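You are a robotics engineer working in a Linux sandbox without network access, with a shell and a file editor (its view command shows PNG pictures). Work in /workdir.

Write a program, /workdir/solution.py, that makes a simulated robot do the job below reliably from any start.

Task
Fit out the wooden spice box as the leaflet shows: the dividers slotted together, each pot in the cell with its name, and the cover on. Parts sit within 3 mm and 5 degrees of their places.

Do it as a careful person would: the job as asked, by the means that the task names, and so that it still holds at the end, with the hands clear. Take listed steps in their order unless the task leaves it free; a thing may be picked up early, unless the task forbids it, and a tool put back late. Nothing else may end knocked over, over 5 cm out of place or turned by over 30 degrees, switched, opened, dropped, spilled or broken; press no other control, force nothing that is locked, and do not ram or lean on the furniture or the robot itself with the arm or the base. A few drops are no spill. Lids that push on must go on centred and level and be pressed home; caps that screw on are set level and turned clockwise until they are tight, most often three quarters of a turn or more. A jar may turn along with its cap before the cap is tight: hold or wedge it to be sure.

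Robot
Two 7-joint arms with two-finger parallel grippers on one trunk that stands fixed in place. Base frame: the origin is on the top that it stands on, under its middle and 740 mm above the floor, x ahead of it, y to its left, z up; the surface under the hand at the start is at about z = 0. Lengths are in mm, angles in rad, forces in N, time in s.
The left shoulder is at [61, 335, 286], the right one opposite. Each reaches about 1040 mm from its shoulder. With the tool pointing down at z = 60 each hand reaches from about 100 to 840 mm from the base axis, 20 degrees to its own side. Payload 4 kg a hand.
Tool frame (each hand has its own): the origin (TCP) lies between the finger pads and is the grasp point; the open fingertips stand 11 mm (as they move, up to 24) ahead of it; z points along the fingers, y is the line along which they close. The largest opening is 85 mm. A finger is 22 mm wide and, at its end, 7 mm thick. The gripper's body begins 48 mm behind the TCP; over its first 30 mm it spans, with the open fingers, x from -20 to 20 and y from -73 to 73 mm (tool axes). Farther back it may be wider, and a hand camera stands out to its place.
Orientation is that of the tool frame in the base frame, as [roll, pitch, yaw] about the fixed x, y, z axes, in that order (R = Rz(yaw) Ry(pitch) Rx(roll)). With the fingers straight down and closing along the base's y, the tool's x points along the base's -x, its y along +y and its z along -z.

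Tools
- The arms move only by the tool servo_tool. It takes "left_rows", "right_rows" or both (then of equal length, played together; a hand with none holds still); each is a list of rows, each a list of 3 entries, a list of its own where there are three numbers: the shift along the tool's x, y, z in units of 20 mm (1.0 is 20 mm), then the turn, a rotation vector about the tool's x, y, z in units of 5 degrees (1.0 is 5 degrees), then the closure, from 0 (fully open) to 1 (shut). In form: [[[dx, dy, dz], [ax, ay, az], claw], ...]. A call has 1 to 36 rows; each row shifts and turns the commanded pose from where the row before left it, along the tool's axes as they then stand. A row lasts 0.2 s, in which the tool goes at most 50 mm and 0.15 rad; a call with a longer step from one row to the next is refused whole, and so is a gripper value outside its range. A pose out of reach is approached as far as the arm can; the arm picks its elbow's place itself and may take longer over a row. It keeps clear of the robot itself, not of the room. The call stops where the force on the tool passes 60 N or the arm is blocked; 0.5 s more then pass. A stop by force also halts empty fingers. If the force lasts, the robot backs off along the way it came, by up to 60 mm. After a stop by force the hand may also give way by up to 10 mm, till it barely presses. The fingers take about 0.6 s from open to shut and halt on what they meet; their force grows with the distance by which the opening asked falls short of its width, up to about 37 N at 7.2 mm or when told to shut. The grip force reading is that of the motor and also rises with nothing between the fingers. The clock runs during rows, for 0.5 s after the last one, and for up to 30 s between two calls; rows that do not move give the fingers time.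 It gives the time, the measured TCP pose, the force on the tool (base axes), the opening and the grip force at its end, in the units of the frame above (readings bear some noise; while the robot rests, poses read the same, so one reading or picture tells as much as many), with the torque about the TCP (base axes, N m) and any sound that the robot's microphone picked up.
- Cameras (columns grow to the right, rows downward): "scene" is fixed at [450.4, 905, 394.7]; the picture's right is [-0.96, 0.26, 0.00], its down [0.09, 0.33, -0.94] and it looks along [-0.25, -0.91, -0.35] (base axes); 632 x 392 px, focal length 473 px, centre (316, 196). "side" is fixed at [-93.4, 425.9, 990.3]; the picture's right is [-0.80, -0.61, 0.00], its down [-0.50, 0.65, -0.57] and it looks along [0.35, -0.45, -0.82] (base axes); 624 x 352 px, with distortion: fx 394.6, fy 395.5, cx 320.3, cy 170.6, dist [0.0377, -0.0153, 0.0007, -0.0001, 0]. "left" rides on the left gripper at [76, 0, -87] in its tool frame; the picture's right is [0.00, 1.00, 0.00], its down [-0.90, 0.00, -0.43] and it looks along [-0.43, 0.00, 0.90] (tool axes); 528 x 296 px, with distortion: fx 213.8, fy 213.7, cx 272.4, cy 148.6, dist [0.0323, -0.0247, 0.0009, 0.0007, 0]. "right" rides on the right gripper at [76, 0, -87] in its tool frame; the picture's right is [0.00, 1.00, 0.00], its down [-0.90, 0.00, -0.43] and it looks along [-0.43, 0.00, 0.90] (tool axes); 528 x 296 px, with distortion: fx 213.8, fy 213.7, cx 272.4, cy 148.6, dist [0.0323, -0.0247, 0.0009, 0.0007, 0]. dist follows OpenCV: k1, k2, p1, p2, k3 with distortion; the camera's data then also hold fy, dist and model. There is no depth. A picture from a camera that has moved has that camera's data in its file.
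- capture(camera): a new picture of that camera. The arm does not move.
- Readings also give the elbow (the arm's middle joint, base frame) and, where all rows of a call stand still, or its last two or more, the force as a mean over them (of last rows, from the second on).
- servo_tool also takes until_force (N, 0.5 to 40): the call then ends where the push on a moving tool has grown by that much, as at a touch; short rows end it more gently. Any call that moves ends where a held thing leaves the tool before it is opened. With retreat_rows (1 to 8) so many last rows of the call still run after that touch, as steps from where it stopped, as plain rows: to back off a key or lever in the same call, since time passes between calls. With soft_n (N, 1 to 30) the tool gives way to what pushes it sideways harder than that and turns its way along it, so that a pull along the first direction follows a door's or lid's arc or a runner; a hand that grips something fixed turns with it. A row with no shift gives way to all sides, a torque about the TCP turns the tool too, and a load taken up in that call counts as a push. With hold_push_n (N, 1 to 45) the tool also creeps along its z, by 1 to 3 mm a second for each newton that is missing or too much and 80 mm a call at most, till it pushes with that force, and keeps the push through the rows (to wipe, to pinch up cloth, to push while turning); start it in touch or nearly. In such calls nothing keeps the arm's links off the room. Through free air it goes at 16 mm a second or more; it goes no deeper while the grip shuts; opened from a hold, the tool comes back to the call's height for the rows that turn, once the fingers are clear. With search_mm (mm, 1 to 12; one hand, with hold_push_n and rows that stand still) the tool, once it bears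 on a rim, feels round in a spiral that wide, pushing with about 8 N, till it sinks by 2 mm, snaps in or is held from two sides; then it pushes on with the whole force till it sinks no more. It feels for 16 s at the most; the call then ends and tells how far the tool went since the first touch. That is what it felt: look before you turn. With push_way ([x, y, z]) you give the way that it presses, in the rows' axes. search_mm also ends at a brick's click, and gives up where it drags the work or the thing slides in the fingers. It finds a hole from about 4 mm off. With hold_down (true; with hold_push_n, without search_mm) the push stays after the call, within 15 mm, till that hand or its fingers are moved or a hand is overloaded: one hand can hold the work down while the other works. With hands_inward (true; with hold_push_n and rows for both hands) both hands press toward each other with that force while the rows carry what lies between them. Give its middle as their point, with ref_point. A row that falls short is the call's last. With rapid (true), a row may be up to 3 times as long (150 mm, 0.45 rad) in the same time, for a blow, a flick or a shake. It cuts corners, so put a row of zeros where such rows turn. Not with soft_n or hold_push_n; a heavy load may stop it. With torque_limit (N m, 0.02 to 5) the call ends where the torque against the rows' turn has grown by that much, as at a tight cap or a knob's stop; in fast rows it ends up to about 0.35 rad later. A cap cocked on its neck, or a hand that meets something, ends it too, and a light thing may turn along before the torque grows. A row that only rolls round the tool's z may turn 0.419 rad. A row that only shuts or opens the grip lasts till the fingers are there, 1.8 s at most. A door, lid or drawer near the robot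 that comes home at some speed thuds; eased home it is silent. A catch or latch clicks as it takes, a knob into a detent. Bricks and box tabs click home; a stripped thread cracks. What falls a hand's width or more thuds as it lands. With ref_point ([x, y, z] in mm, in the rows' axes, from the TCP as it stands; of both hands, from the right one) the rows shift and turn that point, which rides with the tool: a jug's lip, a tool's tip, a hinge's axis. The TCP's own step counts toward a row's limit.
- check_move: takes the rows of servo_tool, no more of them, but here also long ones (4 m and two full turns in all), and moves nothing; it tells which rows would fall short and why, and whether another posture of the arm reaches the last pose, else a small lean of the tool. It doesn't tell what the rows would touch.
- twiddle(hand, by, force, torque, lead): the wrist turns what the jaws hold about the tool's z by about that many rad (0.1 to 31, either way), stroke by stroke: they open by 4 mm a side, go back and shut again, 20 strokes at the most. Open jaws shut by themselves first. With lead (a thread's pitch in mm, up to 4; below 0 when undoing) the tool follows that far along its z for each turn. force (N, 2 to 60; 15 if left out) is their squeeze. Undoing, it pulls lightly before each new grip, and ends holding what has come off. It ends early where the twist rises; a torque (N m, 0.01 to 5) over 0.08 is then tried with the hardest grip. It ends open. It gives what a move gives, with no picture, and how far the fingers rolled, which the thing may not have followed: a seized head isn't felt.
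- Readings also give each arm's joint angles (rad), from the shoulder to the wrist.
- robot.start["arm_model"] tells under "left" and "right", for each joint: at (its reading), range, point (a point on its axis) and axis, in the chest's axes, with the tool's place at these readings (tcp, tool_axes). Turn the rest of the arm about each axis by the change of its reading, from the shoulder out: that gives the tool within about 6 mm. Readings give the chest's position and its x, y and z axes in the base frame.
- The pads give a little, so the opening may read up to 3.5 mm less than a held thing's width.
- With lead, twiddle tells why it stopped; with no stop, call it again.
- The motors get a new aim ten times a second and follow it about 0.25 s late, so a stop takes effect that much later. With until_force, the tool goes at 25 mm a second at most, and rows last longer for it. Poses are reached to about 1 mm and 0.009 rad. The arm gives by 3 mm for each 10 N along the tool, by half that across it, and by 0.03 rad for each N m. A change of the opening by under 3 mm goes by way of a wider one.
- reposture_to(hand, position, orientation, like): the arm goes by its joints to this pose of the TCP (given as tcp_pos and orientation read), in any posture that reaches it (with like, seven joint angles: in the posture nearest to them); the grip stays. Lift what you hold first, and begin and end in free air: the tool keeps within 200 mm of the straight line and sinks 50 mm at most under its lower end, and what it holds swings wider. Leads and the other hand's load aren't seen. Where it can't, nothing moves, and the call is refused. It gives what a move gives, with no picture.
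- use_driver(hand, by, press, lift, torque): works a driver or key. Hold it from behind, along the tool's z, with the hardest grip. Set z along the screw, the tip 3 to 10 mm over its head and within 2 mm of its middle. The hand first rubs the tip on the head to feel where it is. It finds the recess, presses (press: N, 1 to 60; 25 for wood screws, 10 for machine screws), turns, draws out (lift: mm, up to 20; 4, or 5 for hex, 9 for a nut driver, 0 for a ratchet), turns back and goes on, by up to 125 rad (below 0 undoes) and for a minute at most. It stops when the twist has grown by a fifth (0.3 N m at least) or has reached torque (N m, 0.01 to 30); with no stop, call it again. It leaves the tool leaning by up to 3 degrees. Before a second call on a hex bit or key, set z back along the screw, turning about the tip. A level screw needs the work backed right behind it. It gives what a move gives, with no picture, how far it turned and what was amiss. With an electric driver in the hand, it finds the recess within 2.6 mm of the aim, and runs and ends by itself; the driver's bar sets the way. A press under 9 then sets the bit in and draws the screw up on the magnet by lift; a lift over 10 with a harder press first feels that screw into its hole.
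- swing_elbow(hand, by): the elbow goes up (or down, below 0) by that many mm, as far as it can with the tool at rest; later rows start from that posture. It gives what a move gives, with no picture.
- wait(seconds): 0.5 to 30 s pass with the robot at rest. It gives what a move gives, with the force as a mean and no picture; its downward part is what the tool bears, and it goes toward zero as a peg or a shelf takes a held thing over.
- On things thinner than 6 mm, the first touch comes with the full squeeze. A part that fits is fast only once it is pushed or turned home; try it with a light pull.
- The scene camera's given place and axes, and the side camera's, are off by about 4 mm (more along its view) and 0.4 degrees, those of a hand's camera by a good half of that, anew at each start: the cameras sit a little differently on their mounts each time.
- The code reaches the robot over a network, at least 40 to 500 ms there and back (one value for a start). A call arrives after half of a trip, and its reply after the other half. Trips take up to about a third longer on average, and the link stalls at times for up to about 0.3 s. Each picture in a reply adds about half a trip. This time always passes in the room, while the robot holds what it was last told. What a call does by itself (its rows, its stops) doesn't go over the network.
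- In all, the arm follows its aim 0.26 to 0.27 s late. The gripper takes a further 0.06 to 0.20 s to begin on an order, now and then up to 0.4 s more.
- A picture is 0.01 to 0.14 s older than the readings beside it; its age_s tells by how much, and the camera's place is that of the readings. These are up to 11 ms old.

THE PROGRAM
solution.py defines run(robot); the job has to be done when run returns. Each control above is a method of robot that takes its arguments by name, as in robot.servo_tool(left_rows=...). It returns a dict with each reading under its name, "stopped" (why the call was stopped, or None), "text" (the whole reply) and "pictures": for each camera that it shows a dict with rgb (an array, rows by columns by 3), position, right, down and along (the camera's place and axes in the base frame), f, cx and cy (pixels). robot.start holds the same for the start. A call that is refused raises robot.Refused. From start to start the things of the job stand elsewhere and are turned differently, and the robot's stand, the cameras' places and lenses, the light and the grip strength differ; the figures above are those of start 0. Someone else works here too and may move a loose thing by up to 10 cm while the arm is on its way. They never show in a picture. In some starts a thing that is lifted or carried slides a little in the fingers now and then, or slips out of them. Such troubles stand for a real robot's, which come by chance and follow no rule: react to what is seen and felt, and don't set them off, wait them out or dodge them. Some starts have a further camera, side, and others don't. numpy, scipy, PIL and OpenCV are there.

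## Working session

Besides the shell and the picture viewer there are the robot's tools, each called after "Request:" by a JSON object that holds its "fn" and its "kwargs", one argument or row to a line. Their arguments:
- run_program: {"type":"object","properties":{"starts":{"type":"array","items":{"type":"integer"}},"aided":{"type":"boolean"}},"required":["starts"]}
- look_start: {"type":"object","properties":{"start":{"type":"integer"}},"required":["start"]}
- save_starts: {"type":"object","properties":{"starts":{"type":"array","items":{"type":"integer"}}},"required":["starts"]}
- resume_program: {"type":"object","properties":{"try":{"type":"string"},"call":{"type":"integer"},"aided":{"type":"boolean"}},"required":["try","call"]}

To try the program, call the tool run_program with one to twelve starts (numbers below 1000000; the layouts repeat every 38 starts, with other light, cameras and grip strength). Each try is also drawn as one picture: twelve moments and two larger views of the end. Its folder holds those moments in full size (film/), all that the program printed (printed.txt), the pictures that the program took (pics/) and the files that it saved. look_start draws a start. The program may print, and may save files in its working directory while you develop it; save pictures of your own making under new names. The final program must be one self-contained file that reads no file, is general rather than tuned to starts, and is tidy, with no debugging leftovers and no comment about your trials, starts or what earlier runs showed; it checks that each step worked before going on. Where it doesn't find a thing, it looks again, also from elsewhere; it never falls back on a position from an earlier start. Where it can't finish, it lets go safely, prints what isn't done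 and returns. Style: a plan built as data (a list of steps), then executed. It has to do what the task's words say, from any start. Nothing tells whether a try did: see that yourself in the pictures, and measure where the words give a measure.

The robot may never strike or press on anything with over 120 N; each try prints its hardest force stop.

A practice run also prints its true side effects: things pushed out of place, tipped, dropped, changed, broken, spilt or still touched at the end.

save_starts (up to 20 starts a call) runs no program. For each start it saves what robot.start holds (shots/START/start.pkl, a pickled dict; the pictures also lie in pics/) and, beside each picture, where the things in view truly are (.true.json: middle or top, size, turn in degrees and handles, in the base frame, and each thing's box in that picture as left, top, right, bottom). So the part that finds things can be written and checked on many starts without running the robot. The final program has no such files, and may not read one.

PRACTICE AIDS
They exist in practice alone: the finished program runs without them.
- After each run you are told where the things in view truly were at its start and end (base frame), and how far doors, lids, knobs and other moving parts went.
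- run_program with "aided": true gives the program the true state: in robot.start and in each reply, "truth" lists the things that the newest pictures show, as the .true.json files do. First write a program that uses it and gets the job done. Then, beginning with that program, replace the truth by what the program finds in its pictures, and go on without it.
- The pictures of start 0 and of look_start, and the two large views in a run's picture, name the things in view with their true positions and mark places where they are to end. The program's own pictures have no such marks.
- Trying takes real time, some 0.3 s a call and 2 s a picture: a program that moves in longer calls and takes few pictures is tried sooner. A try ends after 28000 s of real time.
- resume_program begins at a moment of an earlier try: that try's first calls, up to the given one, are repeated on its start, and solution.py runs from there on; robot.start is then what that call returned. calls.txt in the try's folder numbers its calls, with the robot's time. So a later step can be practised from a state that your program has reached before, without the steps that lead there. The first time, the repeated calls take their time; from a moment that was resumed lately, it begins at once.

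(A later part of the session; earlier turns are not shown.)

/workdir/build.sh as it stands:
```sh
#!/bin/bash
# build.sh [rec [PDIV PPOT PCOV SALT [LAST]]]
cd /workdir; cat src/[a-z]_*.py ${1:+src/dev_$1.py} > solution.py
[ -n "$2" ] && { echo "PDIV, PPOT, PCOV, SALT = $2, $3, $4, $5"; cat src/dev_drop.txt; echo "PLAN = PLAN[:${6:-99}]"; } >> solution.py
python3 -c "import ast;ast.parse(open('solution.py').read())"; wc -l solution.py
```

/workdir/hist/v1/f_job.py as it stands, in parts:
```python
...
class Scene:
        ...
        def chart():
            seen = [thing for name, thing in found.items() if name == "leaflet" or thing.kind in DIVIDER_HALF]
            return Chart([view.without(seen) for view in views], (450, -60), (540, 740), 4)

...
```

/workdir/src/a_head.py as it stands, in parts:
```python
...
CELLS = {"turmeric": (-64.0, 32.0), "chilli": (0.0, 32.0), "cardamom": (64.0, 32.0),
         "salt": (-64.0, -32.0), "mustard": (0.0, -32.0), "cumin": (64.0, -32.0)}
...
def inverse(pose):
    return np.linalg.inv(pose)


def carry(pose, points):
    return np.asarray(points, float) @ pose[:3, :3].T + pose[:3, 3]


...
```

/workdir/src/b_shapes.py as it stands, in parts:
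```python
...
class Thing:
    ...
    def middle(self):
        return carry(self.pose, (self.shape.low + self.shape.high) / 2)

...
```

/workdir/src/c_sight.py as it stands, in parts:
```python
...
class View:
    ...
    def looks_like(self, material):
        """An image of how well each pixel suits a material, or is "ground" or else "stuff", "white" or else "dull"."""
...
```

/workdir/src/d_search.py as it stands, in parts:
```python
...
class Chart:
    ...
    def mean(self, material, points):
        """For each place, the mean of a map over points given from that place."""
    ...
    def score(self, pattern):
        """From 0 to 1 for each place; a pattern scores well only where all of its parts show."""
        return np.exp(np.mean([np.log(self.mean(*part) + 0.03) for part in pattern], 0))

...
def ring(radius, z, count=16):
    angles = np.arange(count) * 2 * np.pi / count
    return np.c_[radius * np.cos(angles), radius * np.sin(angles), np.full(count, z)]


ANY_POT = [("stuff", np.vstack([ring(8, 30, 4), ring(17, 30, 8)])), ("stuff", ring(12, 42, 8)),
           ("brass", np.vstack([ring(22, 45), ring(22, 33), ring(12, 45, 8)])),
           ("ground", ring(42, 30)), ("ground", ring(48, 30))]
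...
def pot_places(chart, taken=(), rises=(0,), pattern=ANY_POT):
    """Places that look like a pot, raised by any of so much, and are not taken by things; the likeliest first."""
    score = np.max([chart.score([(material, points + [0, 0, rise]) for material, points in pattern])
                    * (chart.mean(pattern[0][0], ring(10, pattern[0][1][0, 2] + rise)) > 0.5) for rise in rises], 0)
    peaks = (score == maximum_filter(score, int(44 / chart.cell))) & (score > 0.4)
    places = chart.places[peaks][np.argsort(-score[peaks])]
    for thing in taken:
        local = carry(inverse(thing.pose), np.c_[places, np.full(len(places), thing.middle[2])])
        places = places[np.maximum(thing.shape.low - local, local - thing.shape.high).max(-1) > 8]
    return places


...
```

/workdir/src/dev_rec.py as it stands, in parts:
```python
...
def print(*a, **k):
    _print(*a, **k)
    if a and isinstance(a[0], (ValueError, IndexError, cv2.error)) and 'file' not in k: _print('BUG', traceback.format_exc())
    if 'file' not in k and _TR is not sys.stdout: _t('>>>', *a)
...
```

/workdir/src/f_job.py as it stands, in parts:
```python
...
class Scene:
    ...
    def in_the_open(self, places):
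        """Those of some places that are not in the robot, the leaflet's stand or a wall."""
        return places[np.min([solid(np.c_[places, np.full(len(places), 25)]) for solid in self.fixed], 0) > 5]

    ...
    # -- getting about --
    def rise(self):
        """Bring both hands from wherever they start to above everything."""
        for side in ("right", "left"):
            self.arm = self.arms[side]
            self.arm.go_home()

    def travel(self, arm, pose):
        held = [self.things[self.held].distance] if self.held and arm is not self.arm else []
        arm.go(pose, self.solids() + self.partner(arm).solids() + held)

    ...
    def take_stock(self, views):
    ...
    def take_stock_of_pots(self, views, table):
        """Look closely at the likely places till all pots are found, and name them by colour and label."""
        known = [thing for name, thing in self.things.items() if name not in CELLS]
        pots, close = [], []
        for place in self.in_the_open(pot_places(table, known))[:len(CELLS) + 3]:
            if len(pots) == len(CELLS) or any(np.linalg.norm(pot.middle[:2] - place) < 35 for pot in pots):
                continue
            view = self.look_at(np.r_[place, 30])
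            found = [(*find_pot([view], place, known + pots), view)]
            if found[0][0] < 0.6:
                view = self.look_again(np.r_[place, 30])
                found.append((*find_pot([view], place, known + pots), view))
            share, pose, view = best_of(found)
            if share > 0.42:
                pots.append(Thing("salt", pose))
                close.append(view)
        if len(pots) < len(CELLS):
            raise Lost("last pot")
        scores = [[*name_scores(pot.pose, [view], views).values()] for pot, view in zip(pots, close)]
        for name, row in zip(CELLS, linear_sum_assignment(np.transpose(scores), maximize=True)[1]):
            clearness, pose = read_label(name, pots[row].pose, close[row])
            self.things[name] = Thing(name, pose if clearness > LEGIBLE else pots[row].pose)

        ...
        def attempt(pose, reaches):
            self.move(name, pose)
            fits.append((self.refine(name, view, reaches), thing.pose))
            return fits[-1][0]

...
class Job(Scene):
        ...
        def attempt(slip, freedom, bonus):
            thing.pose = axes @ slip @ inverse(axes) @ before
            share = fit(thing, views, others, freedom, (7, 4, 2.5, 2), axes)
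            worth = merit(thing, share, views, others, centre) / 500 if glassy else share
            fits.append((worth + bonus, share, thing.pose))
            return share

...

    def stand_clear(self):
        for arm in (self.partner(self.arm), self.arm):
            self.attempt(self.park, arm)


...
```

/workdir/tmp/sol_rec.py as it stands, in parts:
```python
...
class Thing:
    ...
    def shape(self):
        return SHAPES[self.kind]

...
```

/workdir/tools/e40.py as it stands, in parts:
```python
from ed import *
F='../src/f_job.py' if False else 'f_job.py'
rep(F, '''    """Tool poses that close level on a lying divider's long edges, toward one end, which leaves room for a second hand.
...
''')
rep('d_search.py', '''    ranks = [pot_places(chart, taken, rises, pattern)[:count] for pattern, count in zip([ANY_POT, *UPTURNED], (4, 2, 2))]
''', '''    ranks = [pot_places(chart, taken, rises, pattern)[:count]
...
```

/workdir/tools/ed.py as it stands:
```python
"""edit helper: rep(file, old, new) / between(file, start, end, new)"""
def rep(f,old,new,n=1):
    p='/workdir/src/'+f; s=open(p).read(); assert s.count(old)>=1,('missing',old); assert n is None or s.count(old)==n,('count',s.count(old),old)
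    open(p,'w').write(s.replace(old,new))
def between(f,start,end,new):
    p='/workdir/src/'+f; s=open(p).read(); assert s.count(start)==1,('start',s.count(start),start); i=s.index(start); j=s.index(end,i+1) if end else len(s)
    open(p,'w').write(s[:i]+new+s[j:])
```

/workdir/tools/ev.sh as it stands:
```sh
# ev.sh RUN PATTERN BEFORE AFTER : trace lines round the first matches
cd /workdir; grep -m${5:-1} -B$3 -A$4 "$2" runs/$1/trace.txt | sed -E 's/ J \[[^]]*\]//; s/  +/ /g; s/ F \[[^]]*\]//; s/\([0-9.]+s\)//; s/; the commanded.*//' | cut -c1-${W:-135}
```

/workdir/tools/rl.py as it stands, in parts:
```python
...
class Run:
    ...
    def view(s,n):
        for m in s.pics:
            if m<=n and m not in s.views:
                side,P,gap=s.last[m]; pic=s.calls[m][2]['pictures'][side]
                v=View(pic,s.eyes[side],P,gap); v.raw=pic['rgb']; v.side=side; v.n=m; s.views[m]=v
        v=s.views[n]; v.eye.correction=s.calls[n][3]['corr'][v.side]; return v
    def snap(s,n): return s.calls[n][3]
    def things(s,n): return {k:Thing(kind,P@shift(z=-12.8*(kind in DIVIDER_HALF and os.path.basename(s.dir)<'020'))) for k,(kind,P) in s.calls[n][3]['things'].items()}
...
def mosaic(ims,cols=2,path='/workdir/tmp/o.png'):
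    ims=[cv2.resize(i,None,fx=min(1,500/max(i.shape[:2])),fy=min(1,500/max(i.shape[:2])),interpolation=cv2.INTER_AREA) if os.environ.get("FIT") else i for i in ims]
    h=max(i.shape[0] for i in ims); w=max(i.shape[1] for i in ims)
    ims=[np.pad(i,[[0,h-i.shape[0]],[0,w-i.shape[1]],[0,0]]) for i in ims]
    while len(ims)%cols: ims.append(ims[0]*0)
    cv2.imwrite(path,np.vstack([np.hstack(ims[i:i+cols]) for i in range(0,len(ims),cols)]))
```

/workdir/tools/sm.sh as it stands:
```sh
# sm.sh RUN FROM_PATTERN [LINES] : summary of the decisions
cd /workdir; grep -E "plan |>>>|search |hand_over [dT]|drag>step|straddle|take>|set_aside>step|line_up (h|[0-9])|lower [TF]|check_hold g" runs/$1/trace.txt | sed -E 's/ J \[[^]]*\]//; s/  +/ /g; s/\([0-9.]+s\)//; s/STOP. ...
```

```bash
cd /workdir/tools; cat > p40.py <<'EOF'
from rl import *
import types,sys
def stock(run,k=5):
    R=Run(run); J=Job(types.SimpleNamespace(start=R.start))
    ns=[m for m in R.pics if R.snap(m)['who'][-1]=='look_out'][:k]; V=[R.view(m) for m in ns]
    J.take_stock_of_pots=lambda *a:None; J.take_stock(V); return R,J,V
if __name__=='__main__':
    R,J,V=stock(sys.argv[1])
    known=list(J.things.values()); ch=J.table
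    sc=ch.score(ANY_POT); gate=ch.mean('stuff',ring(10,30))
    for p in J.in_the_open(pot_places(ch,known))[:14]:
        i=np.linalg.norm(ch.places-p,axis=-1).argmin(); print(p,sc.ravel()[i].round(2))
    p=np.array([371,-515]); near=np.linalg.norm(ch.places-p,axis=-1)<15
    print('salt',sc[near].max(),gate[near].max(),[ch.mean(*part)[near].max().round(2) for part in ANY_POT])
    mosaic([cv2.cvtColor(v.raw,cv2.COLOR_RGB2BGR) for v in V[2:]]+[np.dstack([(255*V[3].looks_like('stuff')).astype(np.uint8)]*3)],2)
EOF
python3 -W ignore p40.py 031_start83
```

```text
[ 498. -572.] 0.81
[ 470. -304.] 0.78
[ 558. -344.] 0.75
[ 286. -348.] 0.66
[ 422. -384.] 0.63
[-78. 196.] 0.48
[-78. 136.] 0.48
[-78. 232.] 0.48
[-78. 260.] 0.47
[ -78. -108.] 0.47
[-78. -84.] 0.47
[-78. 312.] 0.47
[ -78. -664.] 0.47
[ -78. -428.] 0.47
salt 0.43398705 0.6448917 [np.float32(0.63), np.float32(0.7), np.float32(0.03), np.float32(0.96), np.float32(0.97)]
```

View /workdir/tmp/o.png

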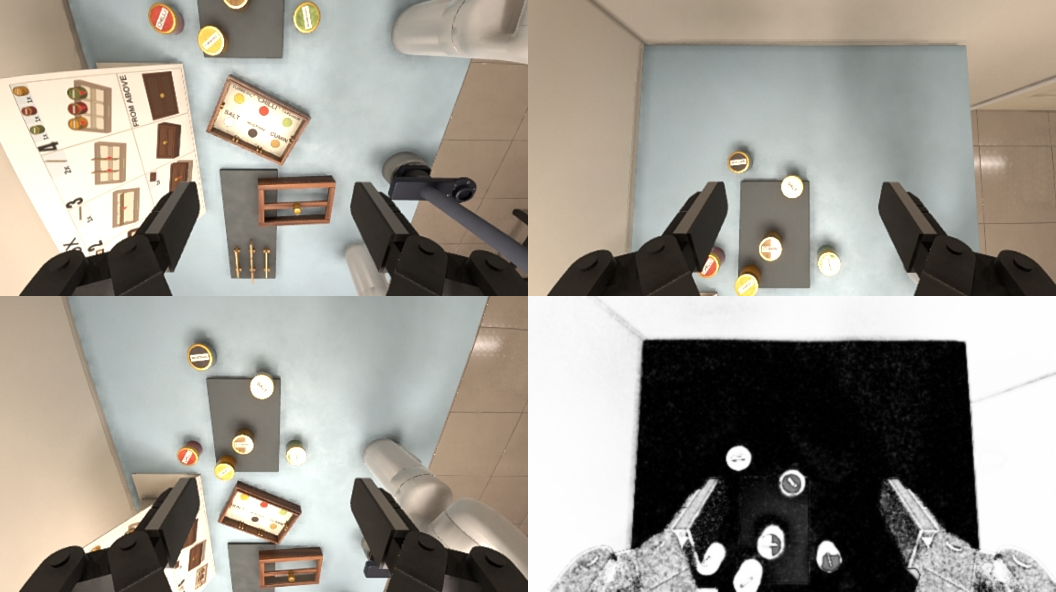

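```bash
cd /workdir/tools; cat > p41.py <<'EOF'
from p40 import *
import glob
for d in sorted(glob.glob('/workdir/runs/*/rec.pkl'))[int(sys.argv[1])::2]:
    run=d.split('/')[-2]
    try: R,J,V=stock(run)
    except Exception as e: print(run,'ERR',repr(e)); continue
    n=[m for m in R.pics if 'salt' in R.snap(m)['things']]
    if not n: continue
    T=R.things(n[0]); true=np.array([T[k].middle[:2] for k in CELLS])
    known=list(J.things.values()); ch=J.table
    sc=ch.score(ANY_POT); gate=ch.mean('stuff',ring(10,30)); gr=ch.mean('ground',ring(48,30))
    s=sc*(gate>0.5); pk=(s==maximum_filter(s,11))&(s>0.3); o=np.argsort(-s[pk]); P=ch.places[pk][o]; S=s[pk][o]; G=gr[pk][o]; Q=gate[pk][o]
    keep=np.ones(len(P),bool)
    for t in known:
        l=carry(inverse(t.pose),np.c_[P,np.full(len(P),t.middle[2])]); keep&=np.maximum(t.shape.low-l,l-t.shape.high).max(-1)>8
    keep&=np.min([f(np.c_[P,np.full(len(P),25)]) for f in J.fixed],0)>5
    P,S,G,Q=P[keep],S[keep],G[keep],Q[keep]; ok=cdist(P,true).min(1)<25
    print(run,'true',ok.sum(),'minS %.2f minG %.2f minQ %.2f'%(S[ok].min(),G[ok].min(),Q[ok].min()),'| false G>.3:',[(p.astype(int).tolist(),round(float(s),2),round(float(g),2)) for p,s,g in zip(P[~ok],S[~ok],G[~ok]) if g>0.3][:3],flush=True)
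EOF
export OMP_NUM_THREADS=1; (python3 -W ignore p41.py 0 > ../tmp/a0.txt & python3 -W ignore p41.py 1 > ../tmp/a1.txt; wait); sort ../tmp/a0.txt ../tmp/a1.txt | cut -c1-170
```

```text
013_start19 ERR Lost('the leaflet is not in sight')
014_start6 ERR Lost('the leaflet is not in sight')
015_start13 ERR Lost('the leaflet is not in sight')
015_start19 ERR Lost('the leaflet is not in sight')
015_start3 ERR Lost('the leaflet is not in sight')
015_start32 ERR Lost('the leaflet is not in sight')
015_start8 ERR Lost('the leaflet is not in sight')
015_start9 ERR Lost('the leaflet is not in sight')
025_start0 true 6 minS 0.71 minG 0.89 minQ 0.90 | false G>.3: [([-78, 512], 0.41, 0.43), ([-78, -288], 0.37, 0.42), ([-78, 0], 0.37, 0.41)]
025_start11 true 6 minS 0.66 minG 0.92 minQ 0.99 | false G>.3: [([-78, 364], 0.48, 0.5), ([-78, -112], 0.47, 0.49), ([-78, -748], 0.47, 0.48)]
025_start12 true 6 minS 0.73 minG 0.91 minQ 0.97 | false G>.3: [([-78, 368], 0.47, 0.49), ([-78, -124], 0.46, 0.45), ([-78, -420], 0.46, 0.44)]
025_start14 true 6 minS 0.65 minG 0.83 minQ 0.97 | false G>.3: [([-82, 632], 0.42, 0.65), ([-78, 4], 0.38, 0.38), ([-26, 496], 0.38, 0.51)]
025_start17 true 6 minS 0.67 minG 0.73 minQ 0.99 | false G>.3: [([-78, 368], 0.47, 0.5), ([-78, 132], 0.47, 0.49), ([-78, 224], 0.47, 0.48)]
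025_start2 true 6 minS 0.69 minG 0.89 minQ 0.98 | false G>.3: [([-78, 188], 0.48, 0.52), ([-78, 356], 0.48, 0.52), ([-78, 128], 0.48, 0.52)]
025_start24 true 6 minS 0.60 minG 0.91 minQ 0.96 | false G>.3: [([-78, 616], 0.48, 0.64), ([-78, 4], 0.38, 0.39), ([-22, 492], 0.37, 0.49)]
025_start3 true 6 minS 0.66 minG 0.89 minQ 0.99 | false G>.3: [([-78, 632], 0.42, 0.63), ([-78, 8], 0.39, 0.38), ([-86, 528], 0.37, 0.44)]
025_start5 true 6 minS 0.64 minG 0.91 minQ 0.93 | false G>.3: [([-78, 368], 0.48, 0.53), ([-78, 200], 0.48, 0.51), ([-78, 128], 0.48, 0.51)]
025_start6 true 6 minS 0.60 minG 0.89 minQ 1.00 | false G>.3: [([-78, 368], 0.47, 0.48), ([-78, 196], 0.46, 0.47), ([-78, 116], 0.46, 0.47)]
025_start7 true 6 minS 0.70 minG 0.89 minQ 0.99 | false G>.3: [([-78, 368], 0.48, 0.53), ([-78, 128], 0.47, 0.51), ([-78, 180], 0.47, 0.51)]
025_start9 true 6 minS 0.71 minG 0.83 minQ 0.98 | false G>.3: [([-78, 516], 0.41, 0.43), ([-78, 8], 0.38, 0.38), ([-78, -296], 0.38, 0.42)]
026_start5 true 6 minS 0.64 minG 0.91 minQ 0.93 | false G>.3: [([-78, 368], 0.48, 0.53), ([-78, 200], 0.48, 0.51), ([-78, 128], 0.48, 0.51)]
027_start1 true 6 minS 0.62 minG 0.91 minQ 0.84 | false G>.3: [([-78, 364], 0.48, 0.53), ([-78, 128], 0.48, 0.52), ([-78, 200], 0.48, 0.53)]
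027_start10 true 6 minS 0.66 minG 0.88 minQ 0.96 | false G>.3: [([-78, 8], 0.39, 0.38), ([-78, 512], 0.38, 0.43), ([-78, -280], 0.38, 0.43)]
027_start13 true 6 minS 0.70 minG 0.85 minQ 0.98 | false G>.3: [([-78, 520], 0.39, 0.42), ([-78, -288], 0.37, 0.45), ([-78, 12], 0.37, 0.39)]
027_start15 true 6 minS 0.65 minG 0.82 minQ 0.98 | false G>.3: [([-78, 368], 0.48, 0.52), ([-78, 240], 0.47, 0.51), ([-78, 196], 0.47, 0.51)]
027_start19 true 6 minS 0.61 minG 0.80 minQ 0.95 | false G>.3: [([-78, 516], 0.42, 0.47), ([-42, 440], 0.38, 0.57), ([-34, -292], 0.38, 0.59)]
027_start21 true 6 minS 0.68 minG 0.89 minQ 0.99 | false G>.3: [([-78, 632], 0.42, 0.65), ([-78, -292], 0.39, 0.42), ([-78, 12], 0.39, 0.38)]
027_start23 true 6 minS 0.71 minG 0.89 minQ 0.98 | false G>.3: [([-78, 368], 0.48, 0.5), ([-78, 124], 0.46, 0.46), ([-78, -420], 0.46, 0.44)]
027_start25 true 6 minS 0.64 minG 0.84 minQ 0.89 | false G>.3: [([-78, 360], 0.48, 0.51), ([-78, -104], 0.47, 0.51), ([-78, 128], 0.47, 0.5)]
027_start28 true 6 minS 0.63 minG 0.88 minQ 0.89 | false G>.3: [([-78, 224], 0.48, 0.55), ([-78, 124], 0.48, 0.53), ([-78, 368], 0.48, 0.53)]
027_start30 true 6 minS 0.56 minG 0.78 minQ 0.89 | false G>.3: [([414, -888], 0.46, 0.48), ([846, -156], 0.46, 0.47), ([-78, -396], 0.44, 0.4)]
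027_start4 true 6 minS 0.65 minG 0.83 minQ 0.97 | false G>.3: [([-78, 364], 0.5, 0.56), ([462, -888], 0.47, 0.48), ([894, -140], 0.47, 0.47)]
027_start8 true 6 minS 0.49 minG 0.84 minQ 0.97 | false G>.3: [([410, -888], 0.46, 0.48), ([-78, -420], 0.44, 0.37), ([-90, 400], 0.43, 0.54)]
028_start1 true 6 minS 0.63 minG 0.90 minQ 0.80 | false G>.3: [([-78, 128], 0.48, 0.52), ([-78, 364], 0.48, 0.52), ([-78, 192], 0.48, 0.53)]
028_start18 true 6 minS 0.64 minG 0.84 minQ 0.96 | false G>.3: [([-78, 360], 0.47, 0.46), ([-78, -112], 0.47, 0.47), ([-78, 128], 0.47, 0.47)]
028_start20 true 6 minS 0.53 minG 0.82 minQ 0.76 | false G>.3: [([406, -888], 0.46, 0.47), ([-78, -416], 0.43, 0.36), ([-82, 392], 0.38, 0.52)]
028_start27 true 6 minS 0.63 minG 0.84 minQ 1.00 | false G>.3: [([-82, 616], 0.41, 0.65), ([590, -296], 0.41, 0.65), ([-78, -284], 0.37, 0.42)]
028_start32 true 6 minS 0.62 minG 0.89 minQ 0.98 | false G>.3: [([-78, 516], 0.42, 0.43), ([-78, 0], 0.37, 0.39), ([-78, -296], 0.36, 0.43)]
028_start33 true 6 minS 0.67 minG 0.88 minQ 0.97 | false G>.3: [([406, -888], 0.46, 0.48), ([830, -144], 0.46, 0.47), ([-78, -404], 0.44, 0.39)]
028_start34 true 6 minS 0.61 minG 0.80 minQ 0.99 | false G>.3: [([-78, 360], 0.48, 0.52), ([-78, 124], 0.48, 0.53), ([-78, 192], 0.48, 0.53)]
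028_start36 true 6 minS 0.69 minG 0.91 minQ 0.99 | false G>.3: [([-78, 364], 0.48, 0.5), ([-78, 124], 0.48, 0.51), ([-78, 200], 0.48, 0.52)]
028_start37 true 6 minS 0.67 minG 0.79 minQ 0.99 | false G>.3: [([410, -888], 0.46, 0.48), ([830, -136], 0.45, 0.45), ([-78, -420], 0.44, 0.37)]
028_start8 true 6 minS 0.49 minG 0.85 minQ 0.97 | false G>.3: [([410, -888], 0.46, 0.48), ([-90, 400], 0.43, 0.53), ([-78, -404], 0.43, 0.39)]
030_start18 true 6 minS 0.63 minG 0.84 minQ 0.96 | false G>.3: [([-78, 360], 0.47, 0.46), ([-78, 128], 0.47, 0.47), ([-78, -116], 0.47, 0.47)]
030_start27 true 6 minS 0.62 minG 0.81 minQ 1.00 | false G>.3: [([-78, -284], 0.37, 0.42), ([-78, 516], 0.36, 0.4), ([-78, 8], 0.36, 0.38)]
030_start28 true 6 minS 0.64 minG 0.91 minQ 0.91 | false G>.3: [([-78, 224], 0.48, 0.55), ([-78, 248], 0.48, 0.55), ([-78, 120], 0.48, 0.52)]
030_start4 true 6 minS 0.65 minG 0.82 minQ 0.97 | false G>.3: [([-78, 360], 0.5, 0.55), ([462, -888], 0.47, 0.48), ([978, -228], 0.44, 0.5)]
031_start76 true 6 minS 0.70 minG 0.89 minQ 0.92 | false G>.3: [([-78, 516], 0.41, 0.42), ([-78, -292], 0.37, 0.43), ([-78, 4], 0.37, 0.39)]
031_start77 true 6 minS 0.67 minG 0.91 minQ 0.98 | false G>.3: [([-78, 200], 0.48, 0.54), ([-78, 248], 0.48, 0.55), ([-78, 120], 0.48, 0.52)]
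031_start78 true 6 minS 0.49 minG 0.87 minQ 0.81 | false G>.3: [([18, 680], 0.47, 0.52), ([-78, 356], 0.46, 0.45), ([-78, 192], 0.46, 0.44)]
031_start79 true 6 minS 0.67 minG 0.87 minQ 1.00 | false G>.3: [([574, 680], 0.49, 0.55), ([514, 680], 0.45, 0.55), ([-78, 620], 0.44, 0.6)]
031_start81 true 6 minS 0.62 minG 0.89 minQ 0.82 | false G>.3: [([-78, 364], 0.48, 0.51), ([582, 680], 0.48, 0.56), ([-78, 220], 0.47, 0.47)]
031_start83 true 6 minS 0.43 minG 0.94 minQ 0.55 | false G>.3: [([-78, 196], 0.48, 0.53), ([-78, 136], 0.48, 0.53), ([-78, 232], 0.48, 0.52)]
031_start85 true 6 minS 0.68 minG 0.84 minQ 0.99 | false G>.3: [([-86, 632], 0.44, 0.63), ([-78, 512], 0.4, 0.4), ([-78, -288], 0.38, 0.42)]
031_start86 true 6 minS 0.59 minG 0.88 minQ 0.94 | false G>.3: [([-78, 632], 0.43, 0.63), ([-78, 8], 0.39, 0.4), ([-78, 512], 0.38, 0.38)]
031_start87 true 6 minS 0.57 minG 0.91 minQ 0.96 | false G>.3: [([-78, 196], 0.48, 0.52), ([-78, 248], 0.47, 0.52), ([-78, 116], 0.47, 0.5)]
031_start90 true 6 minS 0.70 minG 0.92 minQ 0.83 | false G>.3: [([-78, 508], 0.41, 0.44), ([-78, 4], 0.38, 0.39), ([-38, 428], 0.37, 0.55)]
031_start91 true 6 minS 0.68 minG 0.89 minQ 0.98 | false G>.3: [([-78, 364], 0.47, 0.49), ([-78, -420], 0.47, 0.45), ([-78, -116], 0.46, 0.47)]
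031_start93 true 6 minS 0.69 minG 0.74 minQ 0.93 | false G>.3: [([-78, 368], 0.47, 0.5), ([-78, 120], 0.47, 0.47), ([-78, 224], 0.46, 0.48)]
```

```bash
cd /workdir/tools; cat > e41.py <<'EOF'
from ed import *
rep('d_search.py', '''    places = chart.places[peaks][np.argsort(-score[peaks])]
''', '''    inland = np.minimum(chart.mean("ground", ring(48, 30)), 0.7)                # the floor has a lid's colours
    places = chart.places[peaks][np.argsort(-(score * inland)[peaks])]
''')
rep('f_job.py', "[:len(CELLS) + 3]:", "[:len(CELLS) + 2]:")
EOF
python3 e41.py; cd ..; ./build.sh; cd tools; python3 -W ignore p40.py 031_start83 | head -8; cd ..; for r in 78 79 83 90; do echo == $r; bash tools/ev.sh 031_start$r "not between" 4 0 2 | grep -v PIC; bash tools/sm.sh 031_start$r "not between" 14; done
```

```text
2202 solution.py
[ 498. -572.] 0.81
[ 470. -304.] 0.78
[ 558. -344.] 0.75
[ 286. -348.] 0.66
[ 422. -384.] 0.63
[ 370. -516.] 0.43
[-78. 196.] 0.48
[-78. 136.] 0.48
== 78
 refine left divider 0.98 [468.6 348.7 24.8 90.9 0. ] 
#94 162s pick_up>take>set_opening l[1] [469. 366.8 45.8] gap 3.8 
#95 163s install>pick_up>step l[5] [468.6 367.2 77.1] gap 3.8 
#96 166s go>travel>go l[18] [411.4 140.8 124.9] gap 0.0 STOP stopped in row 11 (left hand): the held thing left the tool
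>>> the left divider is not between the fingers
>>> the left divider is not between the fingers
 search left divider at [398.9 127.6] True [442.2 261.4 25.2 74. 0.3] 
 plan left divider left open 15 least 0 tool [437.2 244. 45.6] lean 0 
#111 187s pick_up>take>set_opening l[1] [437.3 243.9 45.4] gap 4.4 
 check_hold grip [-18.4 0.2 24.3 -0. 4.7 0. ] 
 check_hold grip [-17.9 0.3 24.6 0.1 6.5 -0. ] 
 check_hold grip [-17.9 0.2 24.4 0.1 6.7 0. ] 
 check_hold grip [-17.9 0.2 24.6 0.1 6.5 0. ] 
 line_up height 33.3 err [-0.1 0.2 33.3 -0.1 -0.1 -0.1] 
 lower True 
>>> Done: install the left divider
 plan right divider left open 15 least 0 tool [375.9 322.1 45.2] lean 0 
 plan right divider left open 15 least 0 tool [373.1 329.1 45.2] lean 0 
#143 231s pick_up>take>set_opening l[1] [372.7 329.4 45.2] gap 3.8 
== 79
 refine right divider 0.90 [267.2 349.7 24.8 90. 0. ] 
#111 207s pick_up>take>set_opening l[1] [266.4 377.8 47.1] gap 3.9 
#112 209s install>pick_up>step l[5] [266.2 377. 77.3] gap 0.0 
>>> the right divider is not between the fingers
>>> the right divider is not between the fingers
 search right divider at [267.2 348.5] True [268.7 349.9 25.2 89.8 0.5] 
 plan right divider left open 15 least 0 tool [268.8 378.3 47.5] lean 29 
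>>> the right divider has moved
 plan right divider left open 15 least 0 tool [271.3 325.2 47. ] lean 31 
 plan right divider left open 15 least 0 tool [271.4 321.5 47. ] lean 31 
#138 264s pick_up>take>set_opening l[1] [269.6 322. 47.8] gap 4.2 
 check_hold grip [-13.8 0.2 33.8 0.1 30.7 0.1] 
 check_hold grip [-13.5 0.2 33.6 0.1 30.6 0.1] 
 check_hold grip [-13.6 0.2 33.7 0. 30.6 0.1] 
 line_up height 33.2 err [ 0.3 -0.6 33.2 0.1 -0.1 -0.1] 
 lower True 
>>> Done: install the right divider
 plan turmeric right open 58 least 0 tool [ 456.9 -422.8 54.1] lean 0 
== 83
 refine turmeric 0.87 [ 468.2 -305.9 12. -143.5 0. ] 
#189 412s pick_up>take>set_opening r[1] [ 468.5 -305.4 66.9] gap 50.0 
#190 415s install>pick_up>step r[5] [ 468. -304.8 97.5] gap 0.1 STOP stopped in row 5 (right hand): the held thing left the tool
>>> the turmeric is not between the fingers
>>> the turmeric is not between the fingers
 search turmeric at [ 467.7 -305.2] True [ 468.2 -307. 12. -143. 0. ] 
 plan turmeric right open 58 least 0 tool [ 468.2 -307. 66.1] lean 0 
#207 449s pick_up>take>set_opening r[1] [ 467.9 -307.6 67.2] gap 49.3 
 check_hold grip [ -0.1 0.2 55.2 -0.4 -0.3 -44.6] 
 check_hold grip [ -0.1 0.2 55.2 -0.4 -0.3 -45.6] 
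 check_hold grip [ -0.1 0.2 55.2 -0.4 -0.3 -44.6] 
 line_up height 5.4 err [ 0.1 0.4 5.4 -0.2 0.1 0.1] 
 lower True 
>>> Done: install the turmeric
 plan chilli right open 58 least 0 tool [ 558.4 -341.4 54.1] lean 0 
#227 486s pick_up>take>set_opening r[1] [ 557.7 -340.5 55.2] gap 49.1 
 check_hold grip [ -0. -0. 55.6 -0. 0.1 -44.9] 
 check_hold grip [ -0. -0. 55.6 -0. 0.1 -45.4] 
== 90
 refine left divider 0.98 [426.8 397.2 24.8 88.3 0. ] 
#88 164s pick_up>take>set_opening l[1] [426.7 415.1 45.5] gap 3.7 
#89 166s install>pick_up>step l[5] [426.3 414.6 75.4] gap 3.7 
#90 169s go>travel>go l[30] [399.8 234. 123.2] gap 0.4 STOP stopped in row 12 (left hand): the held thing left the tool
>>> the left divider is not between the fingers
--
 refine right divider 1.00 [331. 399.7 24.8 88.5 0. ] 
#153 278s pick_up>take>set_opening l[1] [330.9 418. 46. ] gap 4.1 
#154 280s install>pick_up>step l[5] [330.4 417.6 75.4] gap 0.2 STOP stopped in row 5 (left hand): the held thing left the tool
>>> the right divider is not between the fingers
>>> the left divider is not between the fingers
 search left divider at [384.8 224.2] True [399.9 330.2 14.5 86.6 90. ] 
 plan left divider left open 34 least 0 tool [396.6 274.7 43. ] lean 1 
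#105 192s install>pick_up>straddle l[14] [396.1 274.5 35.3] gap 33.8 STOP
#106 193s pick_up>take>set_opening l[1] [396.6 274.6 36.1] gap 26.1 
 check_hold grip [-55.8 -0.1 20.7 90.3 0.2 -0.5] 
#117 213s hand_over>take>set_opening r[1] [ 383.5 -135. 184.1] gap 4.3 
 hand_over done 
 check_hold grip [-17.6 0. 20.4 -0.3 0. 179.8] 
 check_hold grip [-17.5 0.1 21. 0.7 0.1 179.8] 
 check_hold grip [-17.8 0. 21.6 0.3 -0. 179.9] 
 check_hold grip [-17.9 -0. 21.4 0.4 -0. 179.9] 
 line_up height 33.2 err [ 0. -0.3 33.2 -0.1 -0.2 0.1] 
 lower True 
```

```bash
cd /workdir/tools; cat > e42.py <<'EOF'
from ed import *
between('f_job.py', '    def rise(self):', '    def travel(self, arm, pose):', '')
rep('f_job.py', '''    def stand_clear(self):
''', '''    def rise(self):
        """Bring both hands from wherever they start to above everything."""
        for side in ("right", "left"):
            self.arm = self.arms[side]
            self.attempt(self.arm.go_home)

    def stand_clear(self):
''')
EOF
python3 e42.py; cd ..; ./build.sh; cat > tools/unused.py <<'EOF'
import ast,re,collections
src=open('/workdir/solution.py').read(); t=ast.parse(src)
used=collections.Counter()
for n in ast.walk(t):
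    if isinstance(n,ast.Name) and isinstance(n.ctx,ast.Load): used[n.id]+=1
    if isinstance(n,ast.Attribute) and isinstance(n.ctx,ast.Load): used[n.attr]+=1
for n in ast.walk(t):
    if isinstance(n,(ast.FunctionDef,ast.ClassDef)) and not used[n.name] and not n.name.startswith('__'): print('def',n.name)
    if isinstance(n,ast.Name) and isinstance(n.ctx,ast.Store) and not used[n.id] and n.id!='_': print('name',n.id,n.lineno)
    if isinstance(n,ast.Attribute) and isinstance(n.ctx,ast.Store) and not used[n.attr]: print('attr',n.attr,n.lineno)
    if isinstance(n,ast.alias) and not used[n.asname or n.name]: print('import',n.name)
    if isinstance(n,ast.FunctionDef):
        loads={m.id for m in ast.walk(n) if isinstance(m,ast.Name) and isinstance(m.ctx,ast.Load)}
        for m in ast.walk(n):
            if isinstance(m,ast.Name) and isinstance(m.ctx,ast.Store) and m.id not in loads and m.id!='_': print('local',n.name,m.id)
        for a in n.args.args:
            if a.arg not in loads and a.arg!='self': print('arg',n.name,a.arg)
EOF
python3 tools/unused.py
```

```text
2202 solution.py
def run
```

```bash
cd /workdir; rm -rf runs/01[345]_*/rec.pkl runs/025_*/pics runs/027_*/pics; cp -r src hist/v16; ./build.sh rec 0.3 0.45 0.4 11
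```

```text
2323 solution.py
```

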